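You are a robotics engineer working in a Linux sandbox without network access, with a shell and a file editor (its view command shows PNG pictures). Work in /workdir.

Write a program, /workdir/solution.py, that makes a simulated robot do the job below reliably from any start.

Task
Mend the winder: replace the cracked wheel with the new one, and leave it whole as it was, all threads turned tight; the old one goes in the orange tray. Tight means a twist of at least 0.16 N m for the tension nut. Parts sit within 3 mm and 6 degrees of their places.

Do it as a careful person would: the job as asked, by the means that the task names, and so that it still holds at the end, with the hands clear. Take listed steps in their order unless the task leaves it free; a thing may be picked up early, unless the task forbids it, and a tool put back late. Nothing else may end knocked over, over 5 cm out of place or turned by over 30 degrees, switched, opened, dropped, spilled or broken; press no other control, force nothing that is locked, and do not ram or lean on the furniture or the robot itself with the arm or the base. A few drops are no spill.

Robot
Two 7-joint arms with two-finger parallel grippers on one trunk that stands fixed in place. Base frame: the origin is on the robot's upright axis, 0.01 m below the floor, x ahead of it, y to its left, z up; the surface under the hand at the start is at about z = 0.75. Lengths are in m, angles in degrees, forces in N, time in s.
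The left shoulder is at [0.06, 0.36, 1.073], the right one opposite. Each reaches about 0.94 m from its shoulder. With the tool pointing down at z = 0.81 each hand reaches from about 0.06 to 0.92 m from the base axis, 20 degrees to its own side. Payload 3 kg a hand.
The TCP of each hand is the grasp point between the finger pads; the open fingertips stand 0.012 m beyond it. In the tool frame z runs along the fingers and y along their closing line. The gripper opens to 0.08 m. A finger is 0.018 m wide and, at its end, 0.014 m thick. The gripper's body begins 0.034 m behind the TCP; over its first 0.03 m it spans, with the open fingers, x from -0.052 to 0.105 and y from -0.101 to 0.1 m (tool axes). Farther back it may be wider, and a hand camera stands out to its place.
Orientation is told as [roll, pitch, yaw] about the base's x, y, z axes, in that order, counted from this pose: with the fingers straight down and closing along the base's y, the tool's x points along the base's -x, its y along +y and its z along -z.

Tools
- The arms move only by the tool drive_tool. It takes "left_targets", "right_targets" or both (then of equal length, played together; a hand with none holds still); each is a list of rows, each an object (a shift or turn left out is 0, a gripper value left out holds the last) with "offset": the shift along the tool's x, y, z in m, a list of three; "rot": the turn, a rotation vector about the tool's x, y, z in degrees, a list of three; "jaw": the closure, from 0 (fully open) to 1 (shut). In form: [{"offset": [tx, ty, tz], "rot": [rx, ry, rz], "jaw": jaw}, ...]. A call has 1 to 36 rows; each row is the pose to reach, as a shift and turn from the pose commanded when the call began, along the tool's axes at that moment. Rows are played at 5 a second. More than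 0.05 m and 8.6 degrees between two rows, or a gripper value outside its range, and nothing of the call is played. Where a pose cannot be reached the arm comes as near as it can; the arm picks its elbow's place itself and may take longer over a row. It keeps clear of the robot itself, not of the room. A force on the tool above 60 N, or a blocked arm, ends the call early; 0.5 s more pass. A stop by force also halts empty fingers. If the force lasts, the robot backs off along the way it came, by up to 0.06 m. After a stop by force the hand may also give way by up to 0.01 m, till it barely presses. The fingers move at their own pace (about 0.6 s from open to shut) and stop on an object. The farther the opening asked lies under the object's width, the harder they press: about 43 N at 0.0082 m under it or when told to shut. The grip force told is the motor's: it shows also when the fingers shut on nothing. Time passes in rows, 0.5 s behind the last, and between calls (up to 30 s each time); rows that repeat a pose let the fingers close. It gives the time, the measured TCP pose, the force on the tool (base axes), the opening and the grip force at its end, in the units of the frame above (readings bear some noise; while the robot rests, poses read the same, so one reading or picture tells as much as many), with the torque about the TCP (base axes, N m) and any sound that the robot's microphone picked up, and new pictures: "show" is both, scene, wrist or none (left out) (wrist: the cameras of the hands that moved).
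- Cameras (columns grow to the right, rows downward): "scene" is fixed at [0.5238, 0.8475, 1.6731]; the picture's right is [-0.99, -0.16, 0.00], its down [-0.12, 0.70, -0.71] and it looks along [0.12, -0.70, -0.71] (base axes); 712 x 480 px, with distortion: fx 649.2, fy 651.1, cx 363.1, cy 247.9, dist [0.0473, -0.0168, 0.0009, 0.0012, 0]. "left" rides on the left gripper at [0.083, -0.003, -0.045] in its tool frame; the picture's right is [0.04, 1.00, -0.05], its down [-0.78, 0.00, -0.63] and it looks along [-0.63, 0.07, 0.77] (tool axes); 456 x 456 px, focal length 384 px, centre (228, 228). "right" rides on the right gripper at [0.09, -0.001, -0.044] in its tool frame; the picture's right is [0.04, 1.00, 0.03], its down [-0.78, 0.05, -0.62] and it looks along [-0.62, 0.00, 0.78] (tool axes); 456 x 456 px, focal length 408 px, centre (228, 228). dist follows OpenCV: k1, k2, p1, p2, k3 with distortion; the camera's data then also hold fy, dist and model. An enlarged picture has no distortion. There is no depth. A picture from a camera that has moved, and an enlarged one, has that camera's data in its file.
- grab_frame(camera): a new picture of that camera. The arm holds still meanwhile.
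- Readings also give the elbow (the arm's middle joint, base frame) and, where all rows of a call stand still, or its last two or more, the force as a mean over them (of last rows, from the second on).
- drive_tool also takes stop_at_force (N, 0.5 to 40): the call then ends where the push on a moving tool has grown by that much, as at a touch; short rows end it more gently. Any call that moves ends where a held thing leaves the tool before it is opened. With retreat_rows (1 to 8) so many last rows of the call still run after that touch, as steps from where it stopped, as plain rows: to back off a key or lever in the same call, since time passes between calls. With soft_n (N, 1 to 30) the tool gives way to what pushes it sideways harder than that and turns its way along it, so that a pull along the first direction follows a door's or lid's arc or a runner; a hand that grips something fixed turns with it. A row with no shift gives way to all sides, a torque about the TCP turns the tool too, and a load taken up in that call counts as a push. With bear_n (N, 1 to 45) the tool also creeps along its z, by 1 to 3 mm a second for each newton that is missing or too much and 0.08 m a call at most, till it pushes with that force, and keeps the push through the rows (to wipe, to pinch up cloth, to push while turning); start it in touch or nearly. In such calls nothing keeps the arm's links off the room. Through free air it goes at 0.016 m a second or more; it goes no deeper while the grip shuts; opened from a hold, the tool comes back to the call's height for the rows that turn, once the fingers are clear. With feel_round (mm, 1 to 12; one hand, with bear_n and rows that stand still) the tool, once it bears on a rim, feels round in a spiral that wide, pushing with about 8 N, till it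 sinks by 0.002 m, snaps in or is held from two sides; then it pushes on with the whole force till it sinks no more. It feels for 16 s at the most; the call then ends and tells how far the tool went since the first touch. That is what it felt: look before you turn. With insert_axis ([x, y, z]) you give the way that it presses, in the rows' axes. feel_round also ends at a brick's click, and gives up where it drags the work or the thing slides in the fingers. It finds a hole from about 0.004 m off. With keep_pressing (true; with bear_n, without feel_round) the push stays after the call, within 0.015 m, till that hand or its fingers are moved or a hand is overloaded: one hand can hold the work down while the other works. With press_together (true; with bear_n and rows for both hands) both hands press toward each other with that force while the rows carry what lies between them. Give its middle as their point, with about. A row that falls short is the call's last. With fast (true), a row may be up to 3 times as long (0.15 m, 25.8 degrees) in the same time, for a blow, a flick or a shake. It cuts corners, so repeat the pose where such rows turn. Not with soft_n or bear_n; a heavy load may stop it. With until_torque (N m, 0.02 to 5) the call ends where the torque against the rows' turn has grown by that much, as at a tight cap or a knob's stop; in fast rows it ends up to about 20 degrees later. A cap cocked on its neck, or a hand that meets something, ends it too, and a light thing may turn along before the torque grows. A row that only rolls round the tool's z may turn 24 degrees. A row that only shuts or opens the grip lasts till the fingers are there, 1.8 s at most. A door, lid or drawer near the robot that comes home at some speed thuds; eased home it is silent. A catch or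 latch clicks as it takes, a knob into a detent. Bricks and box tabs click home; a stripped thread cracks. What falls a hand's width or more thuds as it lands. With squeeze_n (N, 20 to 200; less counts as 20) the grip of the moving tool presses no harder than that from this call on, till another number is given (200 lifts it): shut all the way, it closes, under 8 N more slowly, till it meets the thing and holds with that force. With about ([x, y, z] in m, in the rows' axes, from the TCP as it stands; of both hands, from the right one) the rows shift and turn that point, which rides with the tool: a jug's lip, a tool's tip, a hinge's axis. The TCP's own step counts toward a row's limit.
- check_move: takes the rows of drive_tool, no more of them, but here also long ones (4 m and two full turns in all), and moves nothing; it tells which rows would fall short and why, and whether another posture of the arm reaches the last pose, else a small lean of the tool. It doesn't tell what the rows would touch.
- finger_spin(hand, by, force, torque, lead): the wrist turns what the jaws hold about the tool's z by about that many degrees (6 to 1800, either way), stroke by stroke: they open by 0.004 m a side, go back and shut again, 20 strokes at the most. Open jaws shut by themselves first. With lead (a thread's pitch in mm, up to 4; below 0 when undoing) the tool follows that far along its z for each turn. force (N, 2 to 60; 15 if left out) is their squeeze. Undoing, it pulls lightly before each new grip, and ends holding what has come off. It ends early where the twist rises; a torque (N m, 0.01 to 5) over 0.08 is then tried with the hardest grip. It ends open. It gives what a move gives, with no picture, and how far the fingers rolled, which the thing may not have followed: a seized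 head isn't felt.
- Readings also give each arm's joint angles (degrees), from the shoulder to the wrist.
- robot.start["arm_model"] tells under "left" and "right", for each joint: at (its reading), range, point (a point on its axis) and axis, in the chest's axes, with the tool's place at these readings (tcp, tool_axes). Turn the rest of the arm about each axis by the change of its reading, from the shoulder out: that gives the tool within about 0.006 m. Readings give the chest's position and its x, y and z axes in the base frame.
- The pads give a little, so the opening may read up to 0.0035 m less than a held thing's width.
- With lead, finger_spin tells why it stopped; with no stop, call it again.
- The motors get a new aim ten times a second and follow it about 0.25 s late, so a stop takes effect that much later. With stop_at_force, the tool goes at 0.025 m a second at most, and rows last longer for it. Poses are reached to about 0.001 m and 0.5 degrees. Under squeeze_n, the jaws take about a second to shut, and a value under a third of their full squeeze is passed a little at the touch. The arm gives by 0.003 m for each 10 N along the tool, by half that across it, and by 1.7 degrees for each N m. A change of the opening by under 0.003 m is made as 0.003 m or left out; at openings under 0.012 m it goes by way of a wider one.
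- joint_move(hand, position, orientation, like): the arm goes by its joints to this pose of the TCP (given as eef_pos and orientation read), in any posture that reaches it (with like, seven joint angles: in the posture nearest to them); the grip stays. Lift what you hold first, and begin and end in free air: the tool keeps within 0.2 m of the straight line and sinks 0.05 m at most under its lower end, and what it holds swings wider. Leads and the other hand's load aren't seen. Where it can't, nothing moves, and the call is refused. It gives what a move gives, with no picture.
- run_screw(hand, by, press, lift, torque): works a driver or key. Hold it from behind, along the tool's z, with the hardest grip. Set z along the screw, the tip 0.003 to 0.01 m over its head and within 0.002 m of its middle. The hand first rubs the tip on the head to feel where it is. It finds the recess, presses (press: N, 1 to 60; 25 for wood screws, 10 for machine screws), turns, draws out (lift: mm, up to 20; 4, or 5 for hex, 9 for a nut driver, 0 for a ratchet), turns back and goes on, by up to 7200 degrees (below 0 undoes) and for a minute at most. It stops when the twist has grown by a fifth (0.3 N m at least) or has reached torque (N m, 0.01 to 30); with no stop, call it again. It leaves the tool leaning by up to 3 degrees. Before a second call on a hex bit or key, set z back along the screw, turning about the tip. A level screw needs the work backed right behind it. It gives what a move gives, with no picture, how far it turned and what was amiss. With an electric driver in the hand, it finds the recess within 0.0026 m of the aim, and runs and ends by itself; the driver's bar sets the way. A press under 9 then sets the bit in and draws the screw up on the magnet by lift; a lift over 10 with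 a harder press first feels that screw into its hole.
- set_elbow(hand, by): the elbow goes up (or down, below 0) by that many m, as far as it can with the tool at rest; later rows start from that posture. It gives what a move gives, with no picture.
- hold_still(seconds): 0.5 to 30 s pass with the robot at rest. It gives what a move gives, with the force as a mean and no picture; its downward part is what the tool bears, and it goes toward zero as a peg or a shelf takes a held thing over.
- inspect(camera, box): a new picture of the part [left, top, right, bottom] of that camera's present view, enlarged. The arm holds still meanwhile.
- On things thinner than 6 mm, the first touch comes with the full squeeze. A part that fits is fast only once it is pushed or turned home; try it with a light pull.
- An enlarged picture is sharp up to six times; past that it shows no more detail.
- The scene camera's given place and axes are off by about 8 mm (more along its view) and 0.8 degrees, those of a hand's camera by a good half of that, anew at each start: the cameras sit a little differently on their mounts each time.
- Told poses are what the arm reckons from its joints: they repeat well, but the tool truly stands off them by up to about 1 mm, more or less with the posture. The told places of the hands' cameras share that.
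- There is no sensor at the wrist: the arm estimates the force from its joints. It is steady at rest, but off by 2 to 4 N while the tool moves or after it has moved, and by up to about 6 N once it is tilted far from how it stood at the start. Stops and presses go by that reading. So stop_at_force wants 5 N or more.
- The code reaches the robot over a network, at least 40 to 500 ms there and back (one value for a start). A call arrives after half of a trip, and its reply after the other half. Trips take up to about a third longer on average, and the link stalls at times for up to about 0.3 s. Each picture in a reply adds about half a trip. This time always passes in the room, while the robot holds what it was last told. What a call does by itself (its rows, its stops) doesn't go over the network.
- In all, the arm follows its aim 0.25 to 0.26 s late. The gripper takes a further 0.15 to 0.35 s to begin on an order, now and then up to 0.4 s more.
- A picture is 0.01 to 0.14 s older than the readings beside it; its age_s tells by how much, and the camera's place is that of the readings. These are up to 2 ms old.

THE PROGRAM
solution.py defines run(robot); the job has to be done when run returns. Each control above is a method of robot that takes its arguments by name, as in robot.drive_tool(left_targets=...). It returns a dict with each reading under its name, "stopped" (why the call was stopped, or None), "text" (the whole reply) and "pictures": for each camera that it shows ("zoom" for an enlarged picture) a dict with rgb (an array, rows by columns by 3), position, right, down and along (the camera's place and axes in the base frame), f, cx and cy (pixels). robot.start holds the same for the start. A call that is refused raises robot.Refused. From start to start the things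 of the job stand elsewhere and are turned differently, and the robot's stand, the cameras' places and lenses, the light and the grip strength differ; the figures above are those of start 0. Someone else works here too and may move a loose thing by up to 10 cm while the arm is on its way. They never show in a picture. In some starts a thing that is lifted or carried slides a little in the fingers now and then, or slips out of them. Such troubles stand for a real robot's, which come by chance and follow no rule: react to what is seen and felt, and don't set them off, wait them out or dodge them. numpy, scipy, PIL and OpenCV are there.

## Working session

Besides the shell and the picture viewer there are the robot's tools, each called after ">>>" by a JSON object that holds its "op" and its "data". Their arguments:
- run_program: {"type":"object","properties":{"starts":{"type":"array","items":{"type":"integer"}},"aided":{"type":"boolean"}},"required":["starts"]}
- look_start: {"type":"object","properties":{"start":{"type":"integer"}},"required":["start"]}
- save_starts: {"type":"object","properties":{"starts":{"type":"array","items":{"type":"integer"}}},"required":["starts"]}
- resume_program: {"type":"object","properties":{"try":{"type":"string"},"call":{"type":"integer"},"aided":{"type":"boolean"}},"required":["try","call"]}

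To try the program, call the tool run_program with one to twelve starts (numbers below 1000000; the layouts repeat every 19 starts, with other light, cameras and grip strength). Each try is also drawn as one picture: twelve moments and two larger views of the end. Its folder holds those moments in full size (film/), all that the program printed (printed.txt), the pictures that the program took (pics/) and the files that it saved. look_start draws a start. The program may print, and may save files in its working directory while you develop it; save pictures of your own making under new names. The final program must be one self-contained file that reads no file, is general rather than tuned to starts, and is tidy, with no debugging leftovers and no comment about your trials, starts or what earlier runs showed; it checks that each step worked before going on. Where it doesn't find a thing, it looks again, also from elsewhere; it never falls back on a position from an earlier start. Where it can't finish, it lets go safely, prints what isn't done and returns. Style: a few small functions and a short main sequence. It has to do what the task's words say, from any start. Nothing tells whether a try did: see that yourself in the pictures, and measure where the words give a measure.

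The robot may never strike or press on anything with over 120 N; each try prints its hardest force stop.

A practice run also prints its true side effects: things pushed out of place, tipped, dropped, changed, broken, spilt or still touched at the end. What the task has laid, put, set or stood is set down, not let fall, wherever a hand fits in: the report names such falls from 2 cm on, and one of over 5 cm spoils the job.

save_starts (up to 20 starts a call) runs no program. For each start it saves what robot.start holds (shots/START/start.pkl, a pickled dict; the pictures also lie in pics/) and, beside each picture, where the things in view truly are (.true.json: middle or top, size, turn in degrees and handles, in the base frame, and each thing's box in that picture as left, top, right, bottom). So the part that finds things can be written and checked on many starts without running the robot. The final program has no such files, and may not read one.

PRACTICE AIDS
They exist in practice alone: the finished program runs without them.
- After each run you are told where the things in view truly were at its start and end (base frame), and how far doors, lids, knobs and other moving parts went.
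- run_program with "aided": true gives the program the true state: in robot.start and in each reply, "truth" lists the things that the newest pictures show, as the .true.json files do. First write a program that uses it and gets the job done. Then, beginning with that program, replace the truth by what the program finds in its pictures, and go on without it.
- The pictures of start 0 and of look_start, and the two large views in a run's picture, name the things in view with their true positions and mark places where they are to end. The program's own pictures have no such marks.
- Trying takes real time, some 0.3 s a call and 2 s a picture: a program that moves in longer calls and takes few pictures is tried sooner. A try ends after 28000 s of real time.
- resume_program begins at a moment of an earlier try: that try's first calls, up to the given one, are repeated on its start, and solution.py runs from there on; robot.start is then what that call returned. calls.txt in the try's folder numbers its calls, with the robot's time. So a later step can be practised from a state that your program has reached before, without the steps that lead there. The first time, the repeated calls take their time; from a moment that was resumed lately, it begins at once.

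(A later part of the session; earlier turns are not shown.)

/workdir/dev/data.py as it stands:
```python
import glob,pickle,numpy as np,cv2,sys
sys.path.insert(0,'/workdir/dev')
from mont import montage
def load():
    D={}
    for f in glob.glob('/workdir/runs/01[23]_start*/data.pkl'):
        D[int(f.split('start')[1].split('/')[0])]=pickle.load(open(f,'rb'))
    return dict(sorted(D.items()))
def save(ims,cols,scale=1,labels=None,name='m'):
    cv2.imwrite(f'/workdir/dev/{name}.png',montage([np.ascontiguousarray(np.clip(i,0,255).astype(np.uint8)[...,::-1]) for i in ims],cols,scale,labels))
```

```bash
cd /workdir && sed -n 1,620p solution.py
```

```text
"""Mend the bobbin winder: swap its cracked wheel for the new one.

The nut, spring and disc come off the spindle and wait on free table, the cracked wheel goes
into the tray, and the stack is rebuilt on the new wheel. Things are found with the hand
cameras; heights and seats are checked by touch. Lengths are in m and angles in degrees.
"""
from collections import namedtuple
from dataclasses import dataclass

import cv2
import numpy as np
from scipy import ndimage
from scipy.optimize import least_squares
from scipy.signal import fftconvolve
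from scipy.spatial.transform import Rotation

UP = np.array([0.0, 0.0, 1.0])
ROUGH_TABLE = 0.745     # only serves the first pictures, until the table is touched
FINGERTIP = 0.0123      # beyond the TCP
GIVE = 0.0003           # of the arm, for each newton along the tool
HOVER = 0.145           # the TCP travels this high over the table
PARTING = 0.005         # the hand rises this far to see that a part stays behind
AMPLE = 0.015           # clearance or spare reach beyond which more is no better
LEAN_BACK, LEAN_AHEAD = 45, -15     # the hand's pitch; beyond these it meets the table
PITCHES = (0, LEAN_AHEAD, 15, 25, 35)
RIGHTING = ((0, 0), (45, 0), (90, 0), (0, LEAN_BACK), (0, LEAN_AHEAD))   # turns and pitches
RESTING_POSTURE = [0, -40, 0, 147, 0, 72, 0]
STROKE = 270            # of the wrist on the nut
PRESS = 15              # N on the nut, which keeps the winder from turning along
TIGHT = 0.16            # N m
SPRING_PLAY = 0.0024    # off the spindle's axis; the task's 3 mm less the error of seeing it
TORQUE_NOISE = 0.24     # N m; a single reading is off by less than this

# The winder at nominal size; heights count from the table.
DECK, SPINDLE_TIP = 0.045, 0.100
FELT_RADIUS, PLATE_RADIUS, FELT_TO_PLATE = 0.0162, 0.0175, 0.1386
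SPINDLE_OFFSET = (-0.0059, -0.0012)     # from midway between these two, across and along
TRAY_FLOOR, TRAY_RIM = 0.004, 0.025
THREAD = 0.001

Circle = namedtuple("Circle", "place radius score colour plain")
Box = namedtuple("Box", "place yaw size")
Grip = namedtuple("Grip", "margin yaw pitch")
Parts = namedtuple("Parts", "nut spring disc old_wheel new_wheel")


@dataclass
class Part:
    name: str
    colour: str
    radius: float
    height: float
    seat: float                 # of its underside on the spindle
    hold: float                 # of the TCP over its underside
    place: np.ndarray = None    # middle of its underside; None on the spindle
    tumbled: bool = False       # the spring may be lying on its side
    inverted: bool = False      # the nut lies upside down


def make_parts(scale):
    """The parts at the winder's measured size."""
    rows = [("tension nut", "dark", 0.014, 0.015, 0.090, 0.013),
            ("tension spring", "dark", 0.00825, 0.018, 0.072, 0.015),
            ("pressure disc", "light", 0.016, 0.008, 0.064, 0.012),
            ("cracked wheel", "yellow", 0.019, 0.013, 0.051, 0.0185),
            ("new wheel", "light", 0.019, 0.013, 0.051, 0.0185)]
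    return Parts(*(Part(name, colour, radius * scale, height * scale, seat * scale,
                        max(hold * scale, FINGERTIP + 0.0015))
                   for name, colour, radius, height, seat, hold in rows))


class Failed(Exception):
    """A step that could not be done."""


class Slipped(Exception):
    """The part in the hand is gone."""


# ---------------------------------------------------------------- geometry

def heading(yaw):
    angle = np.radians(yaw)
    return np.stack([np.cos(angle), np.sin(angle), 0 * angle], -1)


def level_axes(yaw):
    return heading([yaw, yaw + 90])


def bearing(vector):
    return np.degrees(np.arctan2(vector[1], vector[0]))


def at_height(point, z):
    return np.array([point[0], point[1], z])


def apart(a, b):
    """Level distance between points."""
    return np.linalg.norm((a - b)[..., :2], axis=-1)


def grid(xs, ys, z):
    return np.stack(np.meshgrid(xs, ys, [z], indexing="ij"), -1)[:, :, 0]


def outside(box, points):
    """Level distance of points from a box's outline, negative within it."""
    local = (points - box.place) @ level_axes(box.yaw).T
    return (abs(local) - box.size / 2).max(-1)


def tool_axes(angles):
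    """The tool's axes as columns, for [roll, pitch, yaw]."""
    return Rotation.from_euler("xyz", angles, degrees=True).as_matrix() * [-1, 1, -1]


# ---------------------------------------------------------------- seeing

class View:
    """A hand camera's picture, and where it was taken from."""

    def __init__(self, picture, tool, camera_error):
        self.rgb = np.float32(picture["rgb"])
        self.eye = np.array(picture["position"]) + tool @ camera_error
        self.off_fingers = tool @ [1, 0, 1.2]
        self.axes = np.array([picture["right"], picture["down"], picture["along"]])
        self.focal, self.middle = picture["f"], np.array([picture["cx"], picture["cy"]]) - 0.5

    def colours(self, points):
        """The colours at a 2-D array of points, and which of them are in the picture."""
        local = (points - self.eye) @ self.axes.T
        pixels = np.float32(self.middle + self.focal * local[..., :2] / local[..., 2:].clip(0.01))
        seen = ((pixels >= 0) & (pixels <= len(self.rgb) - 1)).all(-1)
        seen &= (points - self.eye) @ self.off_fingers > 0
        return cv2.remap(self.rgb, pixels, None, cv2.INTER_LINEAR, None, cv2.BORDER_REPLICATE), seen

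    def rings(self, middle, radii, angles=range(0, 360, 5)):
        """The colours along level arcs round a point, one row for each radius."""
        return self.colours(middle + np.multiply.outer(radii, heading(angles)))[0]

    def plan(self, z):
        """The level z as seen from straight above: points, their spacing, colours, in view."""
        drop = self.eye[2] - z
        steps = np.linspace(-1, 1, 400) * (0.07 + 0.65 * drop)
        points = self.eye - self.axes[2] * drop / self.axes[2, 2] + grid(steps, steps, 0)
        return (points, steps[1] - steps[0], *self.colours(points))


def edges(rgb):
    """Squared gradients as complex numbers, so that both senses of an edge count alike."""
    dx, dy = (ndimage.gaussian_filter(np.sqrt(rgb), (1, 1, 0), order)
              for order in ((1, 0, 0), (0, 1, 0)))
    return ((dx + 1j * dy) ** 2).mean(-1)


def measure_circle(view, place, radius, score, wall):
    """Fit a roughly known circle to its rim and tell how its face looks. With a wall of some
    height under it, the wall's foot serves as the rim on the camera's side."""
    rays, radii = heading(np.arange(0, 360, 5)), radius + np.linspace(-0.0025, 0.0025, 49)
    hubs = place - np.outer(rays @ (view.eye - place) > radius, wall * UP)
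    rim = np.sqrt(view.colours(hubs[:, None] + rays[:, None] * radii[:, None])[0])
    step = np.linalg.norm(ndimage.gaussian_filter1d(rim, 4, axis=1, order=1), axis=2)
    dx, dy, radius = least_squares(lambda x: ((rays + UP) @ x - radii[step.argmax(1)]) / 0.0002,
                                   [0, 0, radius], loss="cauchy", x_scale=0.001).x
    place = place + [dx, dy, 0]
    rings = view.rings(place, radius * np.array([0.45, 0.6, 0.75, 1.5]))
    red, green, blue = np.median(rings[:3], (0, 1))
    colour = ("red" if red > 1.7 * green else "yellow" if red > 1.5 * blue + 15 else
              "dark" if green < 0.8 * np.percentile(rings[3].max(-1), 75) else "light")
    return Circle(place, radius, score, colour, np.mean(abs(rings[:3, :, 1] - green) < 0.1 * green))


def find_circles(view, z, radius, slack, wall=0):
    """Level circles at height z, within the share `slack` of that radius."""
    points, cell, rgb, seen = view.plan(z)
    field = edges(rgb)
    field *= seen / (abs(field) + 0.005)
    half = int(1.3 * radius / cell) + 1
    offsets = np.arange(-half, half + 1)[:, None] + 1j * np.arange(-half, half + 1)
    radii, scores = radius * np.arange(1 - slack, 1.01 + slack, 0.03), []
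    for ring in np.exp(-(abs(offsets) - radii[:, None, None] / cell) ** 2):
        kernel = ring * np.exp(-2j * np.angle(offsets)) / ring.sum()
        scores.append(fftconvolve(field, kernel, "same").real)
    best, which = np.max(scores, 0), np.argmax(scores, 0)
    peaks = (best == ndimage.maximum_filter(best, half)) & (best > 0.55)
    return [measure_circle(view, *peak, wall)
            for peak in zip(points[peaks], radii[which[peaks]], best[peaks])]


def find_patches(mask, seen, cell, least, most):
    """The connected patches of a plan's mask that have such an area and are wholly in view."""
    labels, _ = ndimage.label(mask & seen)
    areas = np.bincount(labels.ravel()) * cell ** 2
    patches = [labels == k for k in np.flatnonzero((areas > least) & (areas < most)) if k]
    return [patch for patch in patches if seen[ndimage.binary_dilation(patch)].all()]


def surround(patch, cell):
    filled = ndimage.binary_fill_holes(patch)
    return ndimage.binary_dilation(filled, iterations=int(0.008 / cell)) & ~filled


def find_winder(view, table, scale=1.03, slack=0.17):
    """The winder, known by the red felt and the black plate on either side of its spindle."""
    circles = find_circles(view, table + DECK * scale, 0.0168 * scale, slack + 0.04)
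    found = []
    for felt in (c for c in circles if c.colour == "red"):
        for plate in (c for c in circles if c.colour == "dark"):
            size = apart(felt.place, plate.place) / FELT_TO_PLATE
            sizes = np.array([felt.radius / FELT_RADIUS, plate.radius / PLATE_RADIUS])
            if abs(size / scale - 1) < slack and np.allclose(sizes, size, rtol=0.08):
                yaw = bearing(felt.place - plate.place) - 90
                axis = (felt.place + plate.place) / 2 + SPINDLE_OFFSET @ level_axes(yaw) * size
                found.append(Box(axis, yaw, size * np.array([0.09, 0.19])))
    return found


def find_tray(view, table):
    """The tray: an orange rectangle about as large as a palm."""
    points, cell, rgb, seen = view.plan(table + TRAY_RIM / 2)
    tint = rgb[..., 0] / rgb[..., 1].clip(1)
    orange = (tint > 1.5) & (rgb[..., 0] > 0.4 * np.median(rgb[seen]))
    found = []
    for patch in find_patches(orange, seen, cell, 0.002, 0.025):
        outline = cv2.convexHull(np.float32(points[patch][:, :2]))
        middle, size, yaw = cv2.minAreaRect(outline)
        if (0.075 < min(size) and max(size) < 0.17
                and cv2.contourArea(outline) > 0.85 * np.prod(size)
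                and np.median(tint[patch]) > 1.25 * np.median(tint[surround(patch, cell)])):
            place = at_height(middle, table + TRAY_FLOOR)
            slant = level_axes(yaw) @ (place - view.eye) / (view.eye[2] - table)
            found.append(Box(place, yaw, size - TRAY_RIM * abs(slant)))
    return found


def coil_axis(view, middle):
    """The bearing of a lying spring's axis, along which its coils show as the clearest stripes."""
    yaws, steps = np.arange(0, 180, 5), np.linspace(-0.006, 0.006, 49)
    window = grid(steps, 0.6 * steps, 0)[..., :2]
    profiles = [view.colours(middle + window @ level_axes(yaw))[0] for yaw in yaws]
    stripes = ndimage.gaussian_filter1d(np.sqrt(profiles).mean((2, 3)), 2, order=2)
    return yaws[stripes.std(1).argmax()]


def find_spring(view, part, support):
    """The spring: a dark patch of its size."""
    points, cell, rgb, seen = view.plan(support + part.height / 2)
    grey = rgb.max(-1)
    dark = grey < 0.55 * ndimage.grey_closing(grey, int(0.045 / cell))
    dark = ndimage.binary_fill_holes(ndimage.grey_closing(dark, int(0.003 / cell) + 1))
    found = []
    for patch in find_patches(dark, seen, cell, 0.00012, 0.0007):
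        middle, size, _ = cv2.minAreaRect(np.float32(points[patch][:, :2]))
        if (1.6 * part.radius < min(size) < 2.8 * part.radius and max(size) < 5 * part.radius
                and patch.sum() * cell ** 2 > 0.6 * np.prod(size)
                and np.percentile(grey[patch], 30) < 0.45 * np.median(grey[surround(patch, cell)])):
            axis = coil_axis(view, at_height(middle, support + part.radius))
            found.append(Box(at_height(middle, support + part.height), axis, size))
    return found


def find_nut(view, nut, support):
    """The nut: an even, dark face round a black hole, which tells its middle best."""
    steps, found = np.linspace(-0.009, 0.009, 73), []
    for circle in find_circles(view, support + nut.height, nut.radius, 0.06, nut.height):
        points = circle.place + grid(steps, steps, 0)
        grey = ndimage.gaussian_filter(view.colours(points)[0].mean(-1), 2)
        black = ndimage.binary_opening(grey < 0.4 * np.median(grey), iterations=8)
        if circle.colour == "dark" and 0.8 < circle.radius / nut.radius < 1.1 and black.any():
            middle = points[black].mean(0)
            rings = view.rings(middle, nut.radius * np.array([0.1, 0.42, 0.78]))
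            hole, inner, outer = np.median(rings.max(-1), 1)
            if hole < 0.25 * inner and outer < 1.4 * inner and circle.score > 0.68:
                found.append(circle._replace(place=middle))
    return found


def find_part(view, part, support):
    """The part's top, supposing that it rests at the height `support`."""
    if part.colour == "dark":
        return (find_nut if part.name == "tension nut" else find_spring)(view, part, support)
    return [c for c in find_circles(view, support + part.height, part.radius, 0.06)
            if c.score > 0.68 and abs(c.radius / part.radius - 1) < 0.085
            and c.colour == part.colour and (c.colour != "light" or c.plain > 0.8)]


def find_blank(view, cells):
    """Which cells of a grid are neither dark nor near an edge, and which are in view."""
    rgb, seen = view.colours(cells)
    detail = np.linalg.norm(ndimage.gaussian_laplace(np.sqrt(rgb), 1.2, axes=(0, 1)), axis=2)
    marks, _ = ndimage.label(detail > max(0.1, 3.5 * np.median(detail[seen])), np.ones((3, 3)))
    marked = (marks > 0) & (np.bincount(marks.ravel())[marks] > 12)
    return ~marked & (rgb.mean(-1) > 0.35 * np.percentile(view.rgb, 90)), seen


def still_there(view, part):
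    """Whether the part's dark middle is in its place; this shows even in the hand's shadow."""
    top = part.place + UP * part.height
    grey = view.rings(top, [0.001, 0.002, 0.004, 0.007, 2 * part.radius]).max(-1)
    return np.percentile(grey[:-1], 10) < 0.65 * np.percentile(grey[-1], 75)


def hub_is_up(view, nut, top):
    """Whether the nut lies upside down: the wall of its hub then shows as a dark arc."""
    near_side = bearing(view.eye - top) + np.arange(-50, 51, 5)
    grey = view.rings(top, nut.radius * np.linspace(0.4, 0.85, 19), near_side).mean((1, 2))
    return any(grey[k] < 0.8 * min(grey[:k].max(), grey[k:].max()) for k in range(1, len(grey)))


def stays_behind(low, high, point, radius, bias=1):
    """Whether what lies round the point kept its place while the camera rose between two views:
    it did, unless having come along fits the pictures `bias` times better."""
    carried = high.eye + (point - low.eye) @ low.axes.T @ high.axes
    radii = np.linspace(0.002, radius, 21)
    if_left, if_carried = (np.std(high.rings(place, radii) - low.rings(point, radii))
                           for place in (point, carried))
    return carried[2] > point[2] + 0.002 and if_left < bias * if_carried


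def nut_is_down(view, nut, top):
    """Whether the dark nut ends at the far edge of this top; sitting higher, it would hide more."""
    far_side = bearing(top - view.eye) + np.arange(-30, 31, 5)
    rings = view.rings(top, [nut.radius - 0.004, nut.radius + 0.0015], far_side)
    within, beyond = np.median(rings.max(-1), 1)
    return beyond > 1.4 * within


def side_shift(view, point, radius):
    """How far to the side of the point a dark, upright cylinder of this radius stands."""
    across, shifts = heading(bearing(point - view.eye) + 90), np.linspace(-0.005, 0.005, 101)
    contrast = 0
    for side in (-1, 1):
        for beyond in (-0.0005, 0.0005):
            line = point + np.outer(shifts + side * (radius + beyond), across)
            strip = line + np.linspace(-0.002, 0.002, 9)[:, None, None] * UP
            contrast += beyond * np.sqrt(view.colours(strip)[0]).mean((0, 2))
    return shifts[ndimage.gaussian_filter1d(contrast, 3).argmax()]


# ---------------------------------------------------------------- the hands

class Hand:
    """One arm with its gripper and camera."""

    def __init__(self, robot, name):
        self.robot, self.name, self.reply = robot, name, robot.start
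        self.side = 1 if name == "left" else -1
        self.shoulder = np.array([0.06, 0.36 * self.side, 1.073])
        self.rest = np.array([0.385, 0.48 * self.side, 1.12])
        self.camera_error = np.zeros(3)     # in tool axes
        self.load, self.lean = None, 0      # what is held, and at which pitch it was gripped

    def read(self, key):
        return np.array(self.reply[f"{self.name}_{key}"], float)

    @property
    def tcp(self):
        return self.read("eef_pos")

    @property
    def angles(self):
        """Roll, pitch and yaw, the yaw counted on through the wrist's whole travel."""
        roll, pitch, yaw = self.read("orientation")
        wrist = bearing(self.tcp - self.shoulder) + self.side * self.read("joint angles")[6]
        return np.array([roll, pitch, yaw + 360 * round((wrist - yaw) / 360)])

    @property
    def turn(self):
        return self.angles[2] - self.middle_yaw(self.tcp)

    def middle_yaw(self, point):
        """The yaw at this point from which the wrist can turn 150 degrees either way."""
        return bearing(point - self.shoulder) - 45 * self.side

    def spare_reach(self, point, along=-UP):
        """How much farther the arm could stretch, with the fingers pointing this way."""
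        arm = point - self.shoulder
        radial = np.linalg.norm(np.cross(arm, along), axis=-1)
        return 0.71 - np.hypot(np.sum(arm * along, -1) - 0.207, radial - 0.088)

    def holds(self, part):
        widths = [2 * part.radius, part.height] if part.tumbled else [2 * part.radius]
        return self.read("finger_force") > 5 and min(abs(self.read("width") - widths)) < 0.004

    def drive(self, rows, **options):
        """Play rows; returns why they were stopped, or None."""
        self.reply = self.robot.drive_tool(**{f"{self.name}_targets": rows}, **options)
        stopped = self.reply["stopped"]
        if self.load and ("left the tool" in (stopped or "") or not self.holds(self.load)):
            self.load = None
            raise Slipped
        return "out of reach" if "out of reach" in self.reply["text"] else stopped

    def jaws(self, width, squeeze=30):
        self.load, self.lean = None, 0
        self.drive([{"jaw": float(max(1 - width / 0.08, 0))}], squeeze_n=squeeze)

    def open_for(self, part, gap=0.014):
        """Open this much wider than the part, or than whatever else the jaws press on."""
        pressed = self.read("width") if self.read("finger_force") > 5 else 0
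        self.jaws(max(2 * part.radius, pressed) + gap)

    def grip(self, part, squeeze=30):
        """Shut the jaws; tells whether they met something as wide as the part."""
        self.jaws(0, squeeze)
        self.load = part if self.holds(part) else None
        return self.load is part

    def move(self, point, yaw=None, pitch=0, roll=0, step=0.04, **options):
        """Go straight to a pose, by `step` a row; returns why it was stopped, or None."""
        start, axes = self.angles, tool_axes(self.angles)
        turn = np.array([roll, pitch, start[2] if yaw is None else yaw]) - start
        shift = (point - self.tcp) @ axes
        count = int(max(np.linalg.norm(shift) / step, np.linalg.norm(turn) / 8)) + 1
        rows = [{"offset": (shift * share).tolist(),
                 "rot": Rotation.from_matrix(axes.T @ tool_axes(start + turn * share))
                                .as_rotvec(degrees=True).tolist()}
                for share in np.minimum(np.arange(1, count + 2) / count, 1)]
        stopped = self.drive(rows[:36], **options)
        if stopped or count <= 36:
            return stopped
        return self.move(point, yaw, pitch, roll, step, **options)

    def feel(self, point, pitch=0, step=0.0015):
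        """Go slowly toward a point; tells whether something is in the way. The force reading is
        noisy, so a touch only counts when it comes twice at the same place."""
        touch = np.inf
        for _ in range(5):
            if not self.move(point, pitch=pitch, step=step, stop_at_force=6):
                return False
            if np.linalg.norm(self.tcp - touch) < 0.001:
                break
            touch = self.tcp
        return True

    def travel(self, point, yaw, pitch=0):
        """Move through free air, as near to the point as the arm reaches. An arm that has wound
        itself up goes by way of its resting posture."""
        spare = self.spare_reach(point, tool_axes([0, pitch, yaw])[:, 2])
        point = point + heading(bearing(point - self.shoulder)) * min(spare + 0.003, 0)
        middle = self.middle_yaw(point)
        yaw = middle + np.clip((yaw - middle + 180) % 360 - 180, -150, 150)
        stopped = self.move(point, yaw, pitch)
        if "at its end" in self.reply["text"]:
            self.reply = self.robot.joint_move(hand=self.name, position=self.rest.tolist(),
                                               orientation=[0, 0, 0], like=RESTING_POSTURE)
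            stopped = self.move(point, yaw, pitch)
        if stopped and (np.linalg.norm(self.tcp - point) > 0.02 or abs(self.angles[2] - yaw) > 5):
            raise Failed(f"the {self.name} arm is held up: {stopped}")

    def twist(self, turn, step=23, **options):
        """Roll the wrist to this turn from its middle; a falling turn screws down."""
        angle = self.turn - turn
        rows = [{"rot": [0, 0, float(roll)]}
                for roll in np.linspace(0, angle, int(abs(angle) / step) + 2)[1:]]
        stopped = self.drive(rows[:36], **options)
        return stopped if stopped or len(rows) <= 36 else self.twist(turn, step, **options)

    def press(self):
        """Bear down on what is held; the push lasts until the hand moves or opens."""
        self.drive([{}] * 3, bear_n=PRESS)

    def look(self):
        picture = self.robot.grab_frame(camera=self.name)["pictures"][self.name]
        return View(picture, tool_axes(self.angles), self.camera_error)


def hand_clearance(obstacles, tcp, axes, opening):
    """How far fingers, body and camera keep from the obstacles, for each set of tool axes."""
    near = obstacles[apart(obstacles, tcp) < 0.22] - tcp
    x, y, z = np.moveaxis(near @ axes, -1, 0)
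    blocks = [(-0.010, 0.010, opening / 2 + 0.017, FINGERTIP),
              (-0.045, 0.035, 0.101, -0.034),
              (0, 0.110, 0.025, -0.030)]
    gaps = [np.max([x0 - x, x - x1, abs(y) - half_width, z - front], 0)
            for x0, x1, half_width, front in blocks]
    return np.min(gaps, (0, 2), initial=1)


def best_grip(hand, part, place, obstacles, poses=((0, 0),), axis=None):
    """The yaw at this place with the most room and reach for all the poses (turn, pitch).
    A lying part is best taken along its axis."""
    tcp, above = place + UP * part.hold, obstacles[obstacles[:, 2] > place[2] + 0.002]
    middle = hand.middle_yaw(place)
    if axis is None:
        yaws = middle + np.arange(-150, 151 - max(poses)[0], 15)
        dislike = 1e-5 * abs(yaws - bearing(place - hand.shoulder))
    else:
        yaws = middle + np.arange((axis - middle) % 15 - 150, 151, 15)
        dislike = 0.01 * (abs(np.sin(np.radians(yaws - axis))) > 0.1)
    margins = np.full(len(yaws), AMPLE)
    for turn, pitch in poses:
        axes = tool_axes([(0, pitch, yaw + turn) for yaw in yaws])
        margins = np.min([margins, hand.spare_reach(tcp, axes[:, :, 2]),
                          hand_clearance(above, tcp, axes, 2 * part.radius + 0.012)], 0)
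    best = np.argmax(margins - dislike)
    return Grip(margins[best], yaws[best], poses[0][1])


# ---------------------------------------------------------------- the bench

class Bench:
    """What is known of the table and the things on it, and the ways to look at them."""

    def __init__(self, robot):
        self.hands = [Hand(robot, "left"), Hand(robot, "right")]
        self.table, self.scale = ROUGH_TABLE, 1.0
        self.main = self.winder = self.tray = None
        self.parts = []
        self.cells = self.room = self.clutter = None

    def other(self, hand):
        return self.hands[hand is self.hands[0]]

    def rise(self, hand):
        """Lift the hand to where it can travel, and set it upright."""
        if hand.tcp[2] < self.table + HOVER - 0.01:
            hand.move(at_height(hand.tcp, self.table + HOVER), pitch=hand.angles[1], step=0.025)
        if abs(hand.angles[1]) > 4:
            hand.travel(hand.tcp, hand.angles[2])

    def withdraw(self, hand):
        if apart(hand.tcp, hand.rest) > 0.01:
            self.rise(hand)
            hand.travel(hand.rest, 0)

    def hover(self, hand, point, yaw, pitch=0, height=HOVER):
        """Bring a hand over a point, with the other one out of the way."""
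        self.withdraw(self.other(hand))
        self.rise(hand)
        hand.travel(at_height(point, self.table + height), yaw)
        if pitch:
            hand.travel(at_height(point, self.table + height), yaw, pitch)

    def survey(self, height=0.375, hands=None):
        """Views of all the table within reach."""
        for hand in hands or self.hands:
            for x, ys in ((0.385, (0.4, 0.2, 0.0)), (0.58, (0.0, 0.2, 0.4))):
                for y in ys:
                    self.hover(hand, (x, y * hand.side), 0, height=height)
                    yield hand.look()

    def views_of(self, hand, point):
        """The present view, then views from round the point, then of the whole table."""
        yield hand.look()
        yaw = hand.angles[2]
        for turn, height in ((0, 0.26), (90, 0.22), (-90, 0.22), (180, 0.26)):
            self.hover(hand, point, yaw + turn, height=height)
            yield hand.look()
        yield from self.survey(0.32, [hand, self.other(hand)])

    def search(self, hand, name, find, point):
        """What `find` sees nearest to the point where the thing was last."""
        for view in self.views_of(hand, point):
            found = find(view)
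            if found:
                return min(found, key=lambda thing: apart(thing.place, point))
        raise Failed(f"the {name} is not to be seen within reach")

    def see_part(self, view, part):
        """Sightings of a loose part on the table, in the tray or on the winder's deck."""
        return [top for level in (0, TRAY_FLOOR, DECK * self.scale)
                for top in find_part(view, part, self.table + level)
                if self.level_at(top.place) == level]

    def see_winder(self, view):
        return find_winder(view, self.table, self.scale, 0.05)

    def see_tray(self, view):
        return find_tray(view, self.table)

    def level_at(self, point):
        if outside(self.winder, point) < 0:
            return DECK * self.scale
        return TRAY_FLOOR if outside(self.tray, point) < 0 else 0

    def spindle_yaw(self):
        """The hand works along the winder, with its camera on the robot's side."""
        return (self.winder.yaw + 90) % 180 - 90

    def spindle(self, height):
        return at_height(self.winder.place, self.table + height)

    def sight_winder(self):
        """Look at the winder until it is where it was last seen."""
        for _ in range(6):
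            last, yaw = self.winder.place, self.spindle_yaw()
            self.hover(self.main, last - 0.03 * heading(yaw), yaw, height=0.205)
            self.winder = self.search(self.main, "winder", self.see_winder, last)
            if apart(self.winder.place, last) < 0.002:
                return
        raise Failed("the winder does not stand still")

    def sight_tray(self, hand):
        """Look at the tray until it is where it was last seen."""
        for _ in range(6):
            last = self.tray.place
            yaw = bearing(last - hand.shoulder)
            self.hover(hand, last - 0.04 * heading(yaw), yaw, height=0.18)
            self.tray = self.search(hand, "tray", self.see_tray, last)
            if apart(self.tray.place, last) < 0.005:
                return
        raise Failed("the tray does not stand still")

    def map_table(self, views, new_wheel):
        """Find the bare table; whatever else is behind it is taken to rise as a leaflet does."""
        cell = 0.002
        cells = grid(np.arange(0.3, 1.05, cell), np.arange(-0.75, 0.75, cell), self.table)
        nearest, plain = np.full(cells.shape[:2], np.inf), np.zeros(cells.shape[:2], bool)
        for view in views:
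            blank, seen = find_blank(view, cells)
            use = seen & (apart(cells, view.eye) < nearest)
            nearest[use], plain[use] = apart(cells, view.eye)[use], blank[use]
        room = ndimage.distance_transform_edt(plain) * cell
        fields, _ = ndimage.label(room > 0.014)
        level = (fields > 0) & (np.bincount(fields.ravel())[fields] * cell ** 2 > 0.012)
        known = ((outside(self.winder, cells) < 0.035) | (outside(self.tray, cells) < 0.035)
                 | (apart(cells, new_wheel) < 0.045))
```

```bash
cd /workdir && sed -n 620,1200p solution.py
```

```text
                 | (apart(cells, new_wheel) < 0.045))
        contact = np.bincount(fields[level & known], minlength=fields.max() + 1)
        bare = contact[fields] > 0.25 * contact.max()
        unknown = ~level & ~ndimage.binary_erosion(known, iterations=7)
        depth = ndimage.distance_transform_edt(unknown) * cell - 0.014
        raised = (depth > 0) & (depth < 0.1) & np.maximum.accumulate(bare, 0)
        self.cells, self.room = cells[::4, ::4], (room * bare)[::4, ::4]
        self.clutter = (cells + UP * (0.01 + 1.4 * depth[..., None]))[::4, ::4][raised[::4, ::4]]

    def obstacles(self, but):
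        """Points on top of everything that stands on the table, but for one part."""
        winder, scale, circle = self.winder, self.scale, heading(np.arange(0, 360, 30))
        points = [self.clutter,
                  self.cells[outside(winder, self.cells) < 0.003] + UP * DECK * scale,
                  self.cells[abs(outside(self.tray, self.cells)) < 0.004] + UP * TRAY_RIM]
        for side, top in ((-0.5, 0.075), (0, SPINDLE_TIP), (0.5, 0.095)):
            foot = self.spindle(0) + side * FELT_TO_PLATE * scale * heading(winder.yaw + 90)
            points += [foot + 0.007 * circle + UP * z * scale for z in np.linspace(0.06, top, 4)]
        for part in self.parts:
            if part is not but:
                foot = self.spindle(part.seat) if part.place is None else part.place
                points.append(foot + part.radius * circle + UP * part.height)
        return np.vstack(points)

    def free_spot(self, part, hand, poses, taker):
        """Bare table near the winder where `hand` can take these poses and `taker` the part."""
        room = np.min([self.room, outside(self.winder, self.cells), outside(self.tray, self.cells)]
                      + [apart(self.cells, other.place) - other.radius for other in self.parts
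                         if other is not part and other.place is not None], 0)
        usable = ((room > part.radius + 0.005) & (taker.spare_reach(self.cells) > 0)
                  & (hand.spare_reach(self.cells) > -0.004 * abs(poses[0][1])))
        spots, obstacles = self.cells[usable], self.obstacles(part)
        appeal = room[usable].clip(max=0.06) - 0.06 * apart(spots, self.winder.place)
        best = (-np.inf, None, None)
        for k in np.argsort(-appeal)[::1 + len(spots) // 400]:
            if appeal[k] + 3 * AMPLE < best[0] + 0.003:
                break
            grip = best_grip(hand, part, spots[k], obstacles, poses)
            margin = min(grip.margin, best_grip(taker, part, spots[k], obstacles).margin)
            if margin > -0.003 and appeal[k] + 3 * margin > best[0]:
                best = (appeal[k] + 3 * margin, spots[k], grip)
        if best[1] is None:
            raise Failed(f"there is no room to set down the {part.name}")
        return best[1:]


# ---------------------------------------------------------------- getting to know the bench

def triangulate(bench, hand, find, point, yaw, height):
    """Look at one thing from several sides and solve for its place and for the level part of the
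    camera's mounting error. Returns them with the sightings, or None if these disagree."""
    rows, values, sightings = [0.05 * np.eye(2, 5, 3)], [np.zeros(2)], []
    for turn, back in ((45, 0.03), (0, 0.08), (0, 0.01), (-45, 0.03), (-135, 0.03), (-180, 0.02)):
        facing = yaw + turn * hand.side
        bench.hover(hand, point - back * heading(facing), facing, height=height)
        view = hand.look()
        for thing in [t for t in find(view) if apart(t.place, point) < 0.04][:1]:
            point = thing.place
            ray = (point - view.eye) / np.linalg.norm(point - view.eye)
            across = np.eye(3) - np.outer(ray, ray)
            rows.append(across @ np.hstack([np.eye(3), -tool_axes(hand.angles)[:, :2]]))
            values.append(across @ view.eye)
            sightings.append((thing, view.eye))
    rows, values = np.vstack(rows), np.hstack(values)
    solution = np.linalg.lstsq(rows, values, rcond=None)[0]
    if len(sightings) >= 4 and abs(rows @ solution - values).max() < 0.002:
        return solution[:3], solution[3:], sightings


def nearest_sighting(bench, views, name, find):
    """What `find` sees from closest by; the table is looked over again if it sees nothing."""
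    for height in (None, 0.44, 0.32):
        views += bench.survey(height) if height else []
        found = [(apart(thing.place, view.eye), thing) for view in views for thing in find(view)]
        if found:
            return min(found, key=lambda pair: pair[0])[1]
    raise Failed(f"the {name} is not to be seen")


def chart(bench, views):
    """Enter the tray, the new wheel and the bare table, at the height and size known so far."""
    bench.parts = make_parts(bench.scale)
    wheel = bench.parts.new_wheel
    bench.tray = nearest_sighting(bench, views, "tray", bench.see_tray)
    top = nearest_sighting(bench, views, wheel.name,
                           lambda view: find_part(view, wheel, bench.table))
    wheel.place = at_height(top.place, bench.table)
    bench.map_table(views, wheel.place)


def choose_hand(bench):
    """The hand that reaches the winder and the most bare table beside it."""
    roomy = bench.cells[(bench.room > 0.04) & (apart(bench.cells, bench.winder.place) < 0.3)]
    return max(bench.hands, key=lambda hand: (min(hand.spare_reach(bench.winder.place), 0.02),
                                              np.sum(hand.spare_reach(roomy) > 0.02)))


def touch_table(bench):
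    hand = bench.main
    spot, grip = bench.free_spot(bench.parts.nut, hand, [(0, 0)], hand)
    bench.hover(hand, spot, grip.yaw)
    hand.jaws(0.02)
    hand.move(spot + 0.05 * UP, step=0.02)
    if not hand.feel(spot - 0.03 * UP):
        raise Failed("the table is not felt where it is seen")
    return hand.tcp[2] - FINGERTIP


def explore(bench):
    """Find the things, choose the working hand, and measure its camera, table and winder."""
    def any_winder(view):
        return find_winder(view, bench.table)

    for _ in range(3):
        views = list(bench.survey())
        bench.winder = nearest_sighting(bench, views, "winder", any_winder)
        bench.scale = bench.winder.size[1] / 0.19
        chart(bench, views)
        bench.main = choose_hand(bench)
        solved = triangulate(bench, bench.main, any_winder, bench.winder.place,
                             bench.spindle_yaw(), 0.205)
        if solved:
            break
    else:
        raise Failed("the views of the winder do not agree")
    axis, level_error, sightings = solved
    bench.scale = np.median([box.size[1] / 0.19 * (eye[2] - axis[2]) / (eye[2] - box.place[2])
                             for box, eye in sightings])
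    bench.table = touch_table(bench)
    bench.main.camera_error = np.append(level_error, axis[2] - bench.table - DECK * bench.scale)
    bench.winder = bench.winder._replace(place=axis)
    bench.sight_winder()
    chart(bench, views)


# ---------------------------------------------------------------- taking parts

def comes_off(bench, hand):
    """Pull lightly on the held nut: does it follow, and does the winder stay behind?"""
    start = hand.tcp
    for _ in range(10):
        hand.move(hand.tcp + UP * GIVE * max(hand.read("force")[2] + 5, 2.5))
        rise, pull = hand.tcp[2] - start[2], -hand.read("force")[2]
        if rise > 0.001:
            break
        if pull > (3 if rise < 0.0003 else 5):
            return False
    low = hand.look()
    hand.move(hand.tcp + 0.004 * UP)
    if stays_behind(low, hand.look(), bench.spindle(bench.parts.disc.seat), 0.022):
        return True
    hand.feel(start)
    return False


def regrip(bench, hand, nut, height, turn):
    """Let go of the nut, wind the wrist to `turn` and grip again; returns the unloaded torque."""
    hand.open_for(nut, 0.01)
    hand.twist(turn)
    idle = hand.read("moment")[2]
    hand.move(bench.spindle(height + nut.hold))
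    idle += hand.read("moment")[2]
    if not hand.grip(nut):
        raise Slipped
    return idle / 2


def unscrew(bench, hand, nut):
    """Turn the gripped nut off stroke by stroke. The first turn presses the winder down,
    which would otherwise turn along."""
    hand.grip(nut, squeeze=200)
    hand.press()
    hand.twist(hand.turn + 40, step=4)
    for stroke in range(24):
        height = nut.seat + min(stroke * THREAD * STROKE / 360, nut.height / 2)
        regrip(bench, hand, nut, height, -STROKE / 2)
        hand.twist(STROKE / 2)
        if comes_off(bench, hand):
            return
    raise Failed("the nut does not come off")


def lift_off_spindle(bench, hand, part):
    if hand.feel(at_height(hand.tcp, bench.table + HOVER), step=0.004):
        raise Failed(f"the {part.name} sticks on the spindle")


def take_off(bench, part):
    """Take a part off the spindle; returns the hand, or None if the part isn't there."""
    hand = bench.main
    bench.sight_winder()
    hand.open_for(part)
    bench.hover(hand, bench.winder.place, bench.spindle_yaw())
    hand.feel(bench.spindle(part.seat + part.hold), step=0.003)
    if not hand.grip(part):
        hand.open_for(part)
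        part.place = bench.spindle(0)
        return None
    if part is bench.parts.nut and not comes_off(bench, hand):
        unscrew(bench, hand, part)
    lift_off_spindle(bench, hand, part)
    return hand


def choose_grip(bench, part, place, taker):
    """The hand and grip for a loose part: `taker` held upright, unless room or reach forbid it."""
    def merit(choice):
        hand, grip = choice
        ease = 0.011 * (hand is taker) - 0.012 * bool(grip.pitch)
        return min(grip.margin, 4 * grip.margin) + ease

    obstacles = bench.obstacles(part)
    return max(((hand, best_grip(hand, part, place, obstacles, [(0, pitch)]))
                for pitch in PITCHES for hand in bench.hands), key=merit)


def calibrate(bench, hand, part):
    """Measure the second hand's camera on a part whose height is known."""
    top = part.place + UP * part.height
    solved = triangulate(bench, hand, lambda view: find_part(view, part, part.place[2]),
                         top, bearing(top - hand.shoulder), HOVER + 0.02)
    if solved:
        place, level_error, _ = solved
        hand.camera_error = np.append(level_error, place[2] - top[2])


def pick_up(bench, part, taker):
    """One try at a loose part; returns the hand that holds it, or None."""
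    def within_reach(view):
        return [top for top in bench.see_part(view, part)
                if choose_grip(bench, part, top.place - UP * part.height, taker)[1].margin > -AMPLE]

    expected = part.place
    hand, grip = choose_grip(bench, part, expected, taker)
    bench.hover(hand, expected, grip.yaw)
    hand.open_for(part, 0.012)
    top = bench.search(hand, part.name, within_reach, expected)
    part.place = top.place - UP * part.height
    if apart(part.place, expected) > 0.01:
        return None
    if not hand.camera_error.any():
        calibrate(bench, hand, part)
        return None
    if part.tumbled:
        grip = best_grip(hand, part, part.place, bench.obstacles(part), [(0, grip.pitch)], top.yaw)
    bench.hover(hand, top.place, grip.yaw)
    part.inverted = part is bench.parts.nut and hub_is_up(hand.look(), part, top.place)
    hand.move(top.place + 0.06 * UP, grip.yaw, grip.pitch, step=0.02)
    if not still_there(hand.look(), part):
        return None
    tcp = part.place + UP * part.hold
    hand.feel(tcp, grip.pitch, step=0.003)
    if hand.tcp[2] > tcp[2] + 0.003 or not hand.grip(part):
        hand.open_for(part, 0.012)
        return None
    hand.lean = grip.pitch
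    bench.rise(hand)
    return hand


# ---------------------------------------------------------------- placing parts

def release(hand, part, pitch):
    """Let go and rise a little. A part that clings to a finger is gripped and released again."""
    top = part.place + UP * part.height
    for _ in range(5):
        hand.open_for(part, 0.008)
        rest, low = hand.tcp, hand.look()
        hand.move(rest + PARTING * UP, pitch=pitch)
        if stays_behind(low, hand.look(), top, part.radius + 0.002, bias=2.5):
            return
        hand.feel(rest, pitch)
        hand.grip(part)
    raise Failed(f"the {part.name} clings to the fingers")


def set_down(bench, hand, part, place, grip):
    """Lower the part until it rests, and let go; tells whether it rested where it should."""
    tcp = place + UP * part.hold
    bench.hover(hand, place, grip.yaw, grip.pitch)
    hand.move(tcp + 0.03 * UP, grip.yaw, grip.pitch, step=0.02)
    hand.feel(tcp - 0.01 * UP, grip.pitch)
    if hand.tcp[2] > tcp[2] + 0.007:
        return False
    part.place = place
    release(hand, part, grip.pitch)
    return True


def park(bench, hand, part, taker=None):
    """Set the part on bare table, from where `taker` can pick it up."""
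    for _ in range(3):
        spot, grip = bench.free_spot(part, hand, [(0, hand.lean)], taker or hand)
        if set_down(bench, hand, part, spot, grip):
            return True
        bench.room = np.minimum(bench.room, apart(bench.cells, spot))
    raise Failed(f"the {part.name} cannot be set down")


def stand_up(bench, hand, spring):
    """Tell by a second grip across the first whether the spring lies on its side. If it does,
    take it by its waist with the hand leaning one way and set it down leaning the other."""
    spot, grip = bench.free_spot(spring, hand, RIGHTING, hand)
    waist = hand.read("width")
    if not set_down(bench, hand, spring, spot, grip):
        return
    hand.open_for(spring, 0.02)
    hand.twist(hand.turn + 90)
    hand.feel(hand.tcp - PARTING * UP)
    if not hand.grip(spring):
        raise Slipped
    across = hand.read("width")
    spring.tumbled = abs(across - waist) > 0.001 or across > 2 * spring.radius + 0.001
    hand.open_for(spring, 0.012)
    if spring.tumbled and across > waist:
        hand.feel(spot + 0.04 * UP, step=0.005)
        hand.move(spot + 0.04 * UP, grip.yaw, LEAN_BACK)
        hand.feel(spot + 0.017 * UP, LEAN_BACK)
        if not hand.grip(spring):
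            raise Slipped
        set_down(bench, hand, spring, spot, grip._replace(pitch=LEAN_AHEAD))


def turn_over(bench, hand, part):
    """Pass the part to the other hand, which takes it from underneath and sets it down."""
    def post(one, gap):
        return np.array([max(bench.winder.place[0] - 0.05, 0.5),
                         one.side * (part.hold - part.height / 2 + gap), bench.table + 0.3])

    def face(one, gap, **options):
        if one.move(post(one, gap), 0, 45 * one.side, -90 * one.side, **options):
            raise Failed(f"the {part.name} cannot be passed from hand to hand")

    other = bench.other(hand)
    other.open_for(part)
    for one in (hand, other):
        one.travel(post(one, 0.16), 0)
    face(hand, 0)
    face(other, 0.06)
    face(other, 0, step=0.003, stop_at_force=9)
    if not other.grip(part):
        raise Slipped
    hand.open_for(part)
    face(hand, 0.16, step=0.02)
    park(bench, other, part, hand)


def lay_in_tray(bench, hand, part):
    bench.sight_tray(hand)
    place = bench.tray.place
    grip = best_grip(hand, part, place, bench.obstacles(part))
    if hand.spare_reach(place) < -0.003 or not set_down(bench, hand, part, place, grip):
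        return False
    bench.rise(hand)
    return any(outside(bench.tray, top.place) < -part.radius
               for top in find_part(hand.look(), part, place[2]))


def slide_down(bench, hand, part, spirals):
    """Lower the held part to its seat, feeling round for the spindle if need be, and let go."""
    bench.sight_winder()
    seat = bench.spindle(part.seat + part.hold)
    bench.hover(hand, seat, bench.spindle_yaw())
    hand.feel(seat - 0.008 * UP)
    for width in spirals:
        if hand.tcp[2] > seat[2] + 0.005:
            hand.drive([{}] * 3, bear_n=5, feel_round=width)
            hand.move(hand.tcp + 0.001 * UP)
            hand.feel(at_height(hand.tcp, seat[2] - 0.008))
    if hand.tcp[2] > seat[2] + 0.005 or apart(hand.tcp, seat) > 0.008:
        lift_off_spindle(bench, hand, part)
        return False
    hand.open_for(part)
    part.place = None
    return True


def fit(bench, hand, part):
    return slide_down(bench, hand, part, spirals=(4, 5))


def fit_spring(bench, hand, spring):
    """Seat the spring; two grips across each other centre it on the much thinner spindle."""
    if not slide_down(bench, hand, spring, spirals=()):
        spring.tumbled = True
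        return False
    for yaw in (bench.spindle_yaw() - 90 * hand.side, bench.spindle_yaw()):
        hand.move(bench.spindle(spring.seat + spring.hold), yaw)
        if not hand.grip(spring):
            raise Slipped
        hand.open_for(spring)
    return True


def start_thread(bench, hand, nut):
    """Turn the nut on the spindle's tip until it withstands a light pull. In case it sits off
    the middle of the fingers, it is also tried a little to either side."""
    for shift in (0, -0.002, 0.002):
        bench.sight_winder()
        yaw = max(bench.spindle_yaw(), hand.middle_yaw(bench.winder.place))
        seat = bench.spindle(nut.seat + nut.hold) + shift * heading(yaw)
        bench.hover(hand, seat, yaw)
        hand.feel(seat)
        run_down(hand)
        if not comes_off(bench, hand):
            nut.place = None
            return True
        lift_off_spindle(bench, hand, nut)
    return False


def run_down(hand):
    """One stroke down the thread; tells whether it met resistance."""
    hand.press()
    return bool(hand.twist(-STROKE / 2, step=5, until_torque=1.75 * TIGHT))


def tighten(hand, nut, idle):
    """Turn the nut on by small steps, reading the torque at rest; tells whether it came tight."""
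    hand.grip(nut, squeeze=200)
    hand.press()
    torques = [0] * 16
    for step in range(50):
        hand.twist(hand.turn - 1.5)
        torques.append(hand.read("moment")[2] - idle)
        if any(np.mean(torques[-n:]) > TIGHT + TORQUE_NOISE / np.sqrt(n) for n in (1, 4, 16)):
            return True
        if step > 11 and np.mean(torques[-6:]) < 0.4 * TIGHT:
            break
    return False


def screw_on(bench, hand, nut):
    """Run the nut down until it binds, tighten it, and see whether it sits where it belongs."""
    if not start_thread(bench, hand, nut):
        return False
    idle, bound = [], False
    for _ in range(30):
        idle.append(regrip(bench, hand, nut, nut.seat + 0.002, STROKE / 2))
        if bound and tighten(hand, nut, np.mean(idle)):
            break
        bound = run_down(hand)
    else:
        raise Failed("the nut does not come tight")
    hand.open_for(nut, 0.016)
    bench.sight_winder()
    return nut_is_down(hand.look(), nut, bench.spindle(nut.seat + nut.height))


def spring_is_centred(bench):
    """Compare the spring with the nut from two sides: it is loose until the nut is down."""
    hand, nut, spring, shifts = bench.main, bench.parts.nut, bench.parts.spring, []
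    for yaw in (bench.spindle_yaw(), bench.spindle_yaw() - 90 * hand.side):
        bench.hover(hand, bench.winder.place - 0.04 * heading(yaw), yaw)
        view = hand.look()
        shifts.append(side_shift(view, bench.spindle(spring.seat + 0.004), spring.radius)
                      - side_shift(view, bench.spindle(nut.seat + 0.011), nut.radius))
    return np.hypot(*shifts) < SPRING_PLAY


# ---------------------------------------------------------------- the job

MENDING = [("take off the nut", "nut", park),
           ("take off the spring", "spring", park),
           ("take off the disc", "disc", park),
           ("put the cracked wheel in the tray", "old_wheel", lay_in_tray),
           ("fit the new wheel", "new_wheel", fit),
           ("refit the disc", "disc", fit),
           ("refit the spring", "spring", fit_spring),
           ("screw the nut tight", "nut", screw_on)]
CENTRING = [("take off the nut again", "nut", park),
            ("centre the spring", "spring", fit_spring),
            ("screw the nut tight again", "nut", screw_on)]


def note_slip(bench, part):
    """Free the working hand, and note where the search for the lost part is to begin."""
    print(f"The {part.name} slipped and is fetched again.")
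    hand = min(bench.hands, key=lambda hand: hand.tcp[2])
    hand.open_for(part, 0.012)
    on_spindle = apart(hand.tcp, bench.winder.place) < 0.06
    part.place = None if on_spindle else at_height(hand.tcp, bench.table)
    part.tumbled = part is bench.parts.spring


def bring(bench, part, deliver):
    """Take a part from wherever it is and deliver it. It goes by way of the table if it has to
    change hands or grip, and is looked for and fetched again if it slips."""
    misses = 0
    for _ in range(24):
        taker = bench.main
        if deliver is lay_in_tray and taker.spare_reach(bench.tray.place) < 0:
            taker = max(bench.hands, key=lambda hand: hand.spare_reach(bench.tray.place))
        try:
            hand = take_off(bench, part) if part.place is None else pick_up(bench, part, taker)
            if hand is taker and not hand.lean:
                if part.tumbled:
                    stand_up(bench, hand, part)
                elif part.inverted:
                    turn_over(bench, hand, part)
                elif deliver(bench, hand, part):
                    return
                else:
                    misses += 1
            if hand and hand.load:
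                park(bench, hand, part, taker)
        except Slipped:
            note_slip(bench, part)
        if misses > 3:
            break
    raise Failed(f"the {part.name} could not be brought to its place")


def let_go(bench):
    """Set down whatever is still held and take both hands away."""
    for hand in sorted(bench.hands, key=lambda hand: hand.tcp[2]):
        if hand.load and hand.tcp[2] > bench.table + HOVER - 0.01:
            park(bench, hand, hand.load)
        hand.jaws(hand.read("width") + 0.01)
        bench.withdraw(hand)


def run(robot):
    bench, steps = Bench(robot), list(MENDING)
    try:
        explore(bench)
        for _ in range(2):
            while steps:
                _, name, deliver = steps[0]
                bring(bench, getattr(bench.parts, name), deliver)
                steps.pop(0)
            if spring_is_centred(bench):
                break
            steps = list(CENTRING)
        else:
            raise Failed("the spring does not stay centred")
    except (Failed, robot.Refused) as trouble:
        print(f"Stopped: {trouble}. Not done: {', '.join(step[0] for step in steps)}.")
    try:
        let_go(bench)
    except (Failed, Slipped, robot.Refused) as trouble:
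        print(f"The hands could not be cleared: {trouble}")
```

```bash
cd /workdir && cat dev/last.py && python dev/last.py 040 148 151 152 153; ls runs | tail -30; cat dev/e10.py dev/e9.py dev/exh.py; sed -n 128,170p runs/040_start155/calls.txt | cut -c1-220; cat runs/040_start155/printed.txt
```

```text
"""last picture of each run of a batch"""
import sys; sys.path.insert(0,'/workdir/dev')
from pv import *
from data import save
D=sorted(glob.glob(f'/workdir/runs/{sys.argv[1]}_start*'))
if len(sys.argv)>2: D=[d for d in D if d.split('start')[1] in sys.argv[2:]]
P=[max(glob.glob(d+'/pics/*.png'),key=lambda p:int(os.path.basename(p).split('_')[0])) for d in D]
save([np.array(Image.open(p).convert('RGB')) for p in P],min(4,len(P)),.7 if len(P)>3 else 1,[d.split('/')[-1] for d in D])
038_start136
038_start137
038_start138
038_start139
038_start140
038_start141
038_start142
038_start143
038_start144
038_start145
038_start146
038_start147
039_start65
040_start148
040_start149
040_start150
040_start151
040_start152
040_start153
040_start154
040_start155
040_start156
040_start157
040_start158
040_start159
041_start151
041_start155
042_start155
043_start155
044_start155
def run(robot):
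    r=robot.start
    for h in ('left','right'): print(h,*[r[h+'_'+k] for k in ('eef_pos','orientation','force','width','finger_force')])
    for c in ('left','right'):
        print([(t['centre'],t['yaw'],t['tilt']) for t in robot.grab_frame(camera=c)['truth'] if 'tension nut' in t['name']])
def run(robot):
    b=restore(robot,'041_start155'); h=b.hands[1]; n=b.parts.nut; n.place=at_height(h.tcp,b.table)
    print([ (t['centre'],t['tilt']) for t in robot.start.get('truth',[]) if 'tension nut' in t['name']],h.tcp,h.angles,b.table)
    h.grip(n); b.rise(h)
    try: turn_over(b,h,n)
    except Failed as e: print(e)

np.set_printoptions(precision=4,suppress=True,linewidth=200)
def tr(h,name):
    for t in h.reply.get('truth') or []:
        if name in t['name'] and 'centre' in t: return t
def show(h,tag,names=('tension nut','winder')):
    ts=[tr(h,n) for n in names]
    print(tag,'z%.4f'%h.tcp[2],'yaw%.1f'%h.angles[2],'F',h.read('force'),'Mz',h.read('moment')[2],'w',h.read('width'),h.read('finger_force'),*[(t['centre'][2],t['yaw'],t['tilt']) for t in ts if t],(h.reply.get('stopped') or '')[:40])
def restore(robot,run):
    import pickle
    s=pickle.load(open(f'/workdir/runs/{run}/state.pkl','rb')); b=Bench(robot)
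    for k in 'table scale cells room clutter'.split(): setattr(b,k,s[k])
    b.winder=Box(*s['winder']); b.tray=Box(*s['tray']); b.parts=make_parts(b.scale); b.main=choose_hand(b)
    for h in b.hands: h.camera_error=s['err'][h.name]
    return b
128 204.8 s drive_tool
129 204.9 s grab_frame
130 206.1 s drive_tool
131 206.2 s grab_frame
132 207.8 s drive_tool
133 207.9 s grab_frame
134 212.9 s drive_tool
135 214.5 s drive_tool
136 216.5 s drive_tool
137 219.1 s drive_tool
138 221.5 s drive_tool
139 224.5 s drive_tool
140 227.8 s drive_tool
141 231.2 s drive_tool
142 236.2 s drive_tool
143 237.8 s drive_tool
144 238.9 s drive_tool
145 241.5 s drive_tool
146 244.9 s drive_tool
147 247.7 s drive_tool
148 251.0 s drive_tool
149 252.8 s drive_tool
150 254.8 s drive_tool
151 258.4 s drive_tool
152 259.6 s drive_tool
153 261.4 s drive_tool
154 262.8 s drive_tool
155 264.7 s drive_tool
156 268.3 s drive_tool
157 269.6 s drive_tool
158 271.4 s drive_tool
159 273.1 s drive_tool
160 275.1 s drive_tool
161 278.8 s drive_tool
162 280.1 s drive_tool
163 281.1 s drive_tool
164 282.9 s drive_tool
165 287.3 s drive_tool
166 288.3 s drive_tool
The tension nut slipped and is fetched again.
Stopped: the tension nut cannot be set down. Not done: take off the nut, take off the spring, take off the disc, put the cracked wheel in the tray, fit the new wheel, refit the disc, refit the spring, screw the nut tight.
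```

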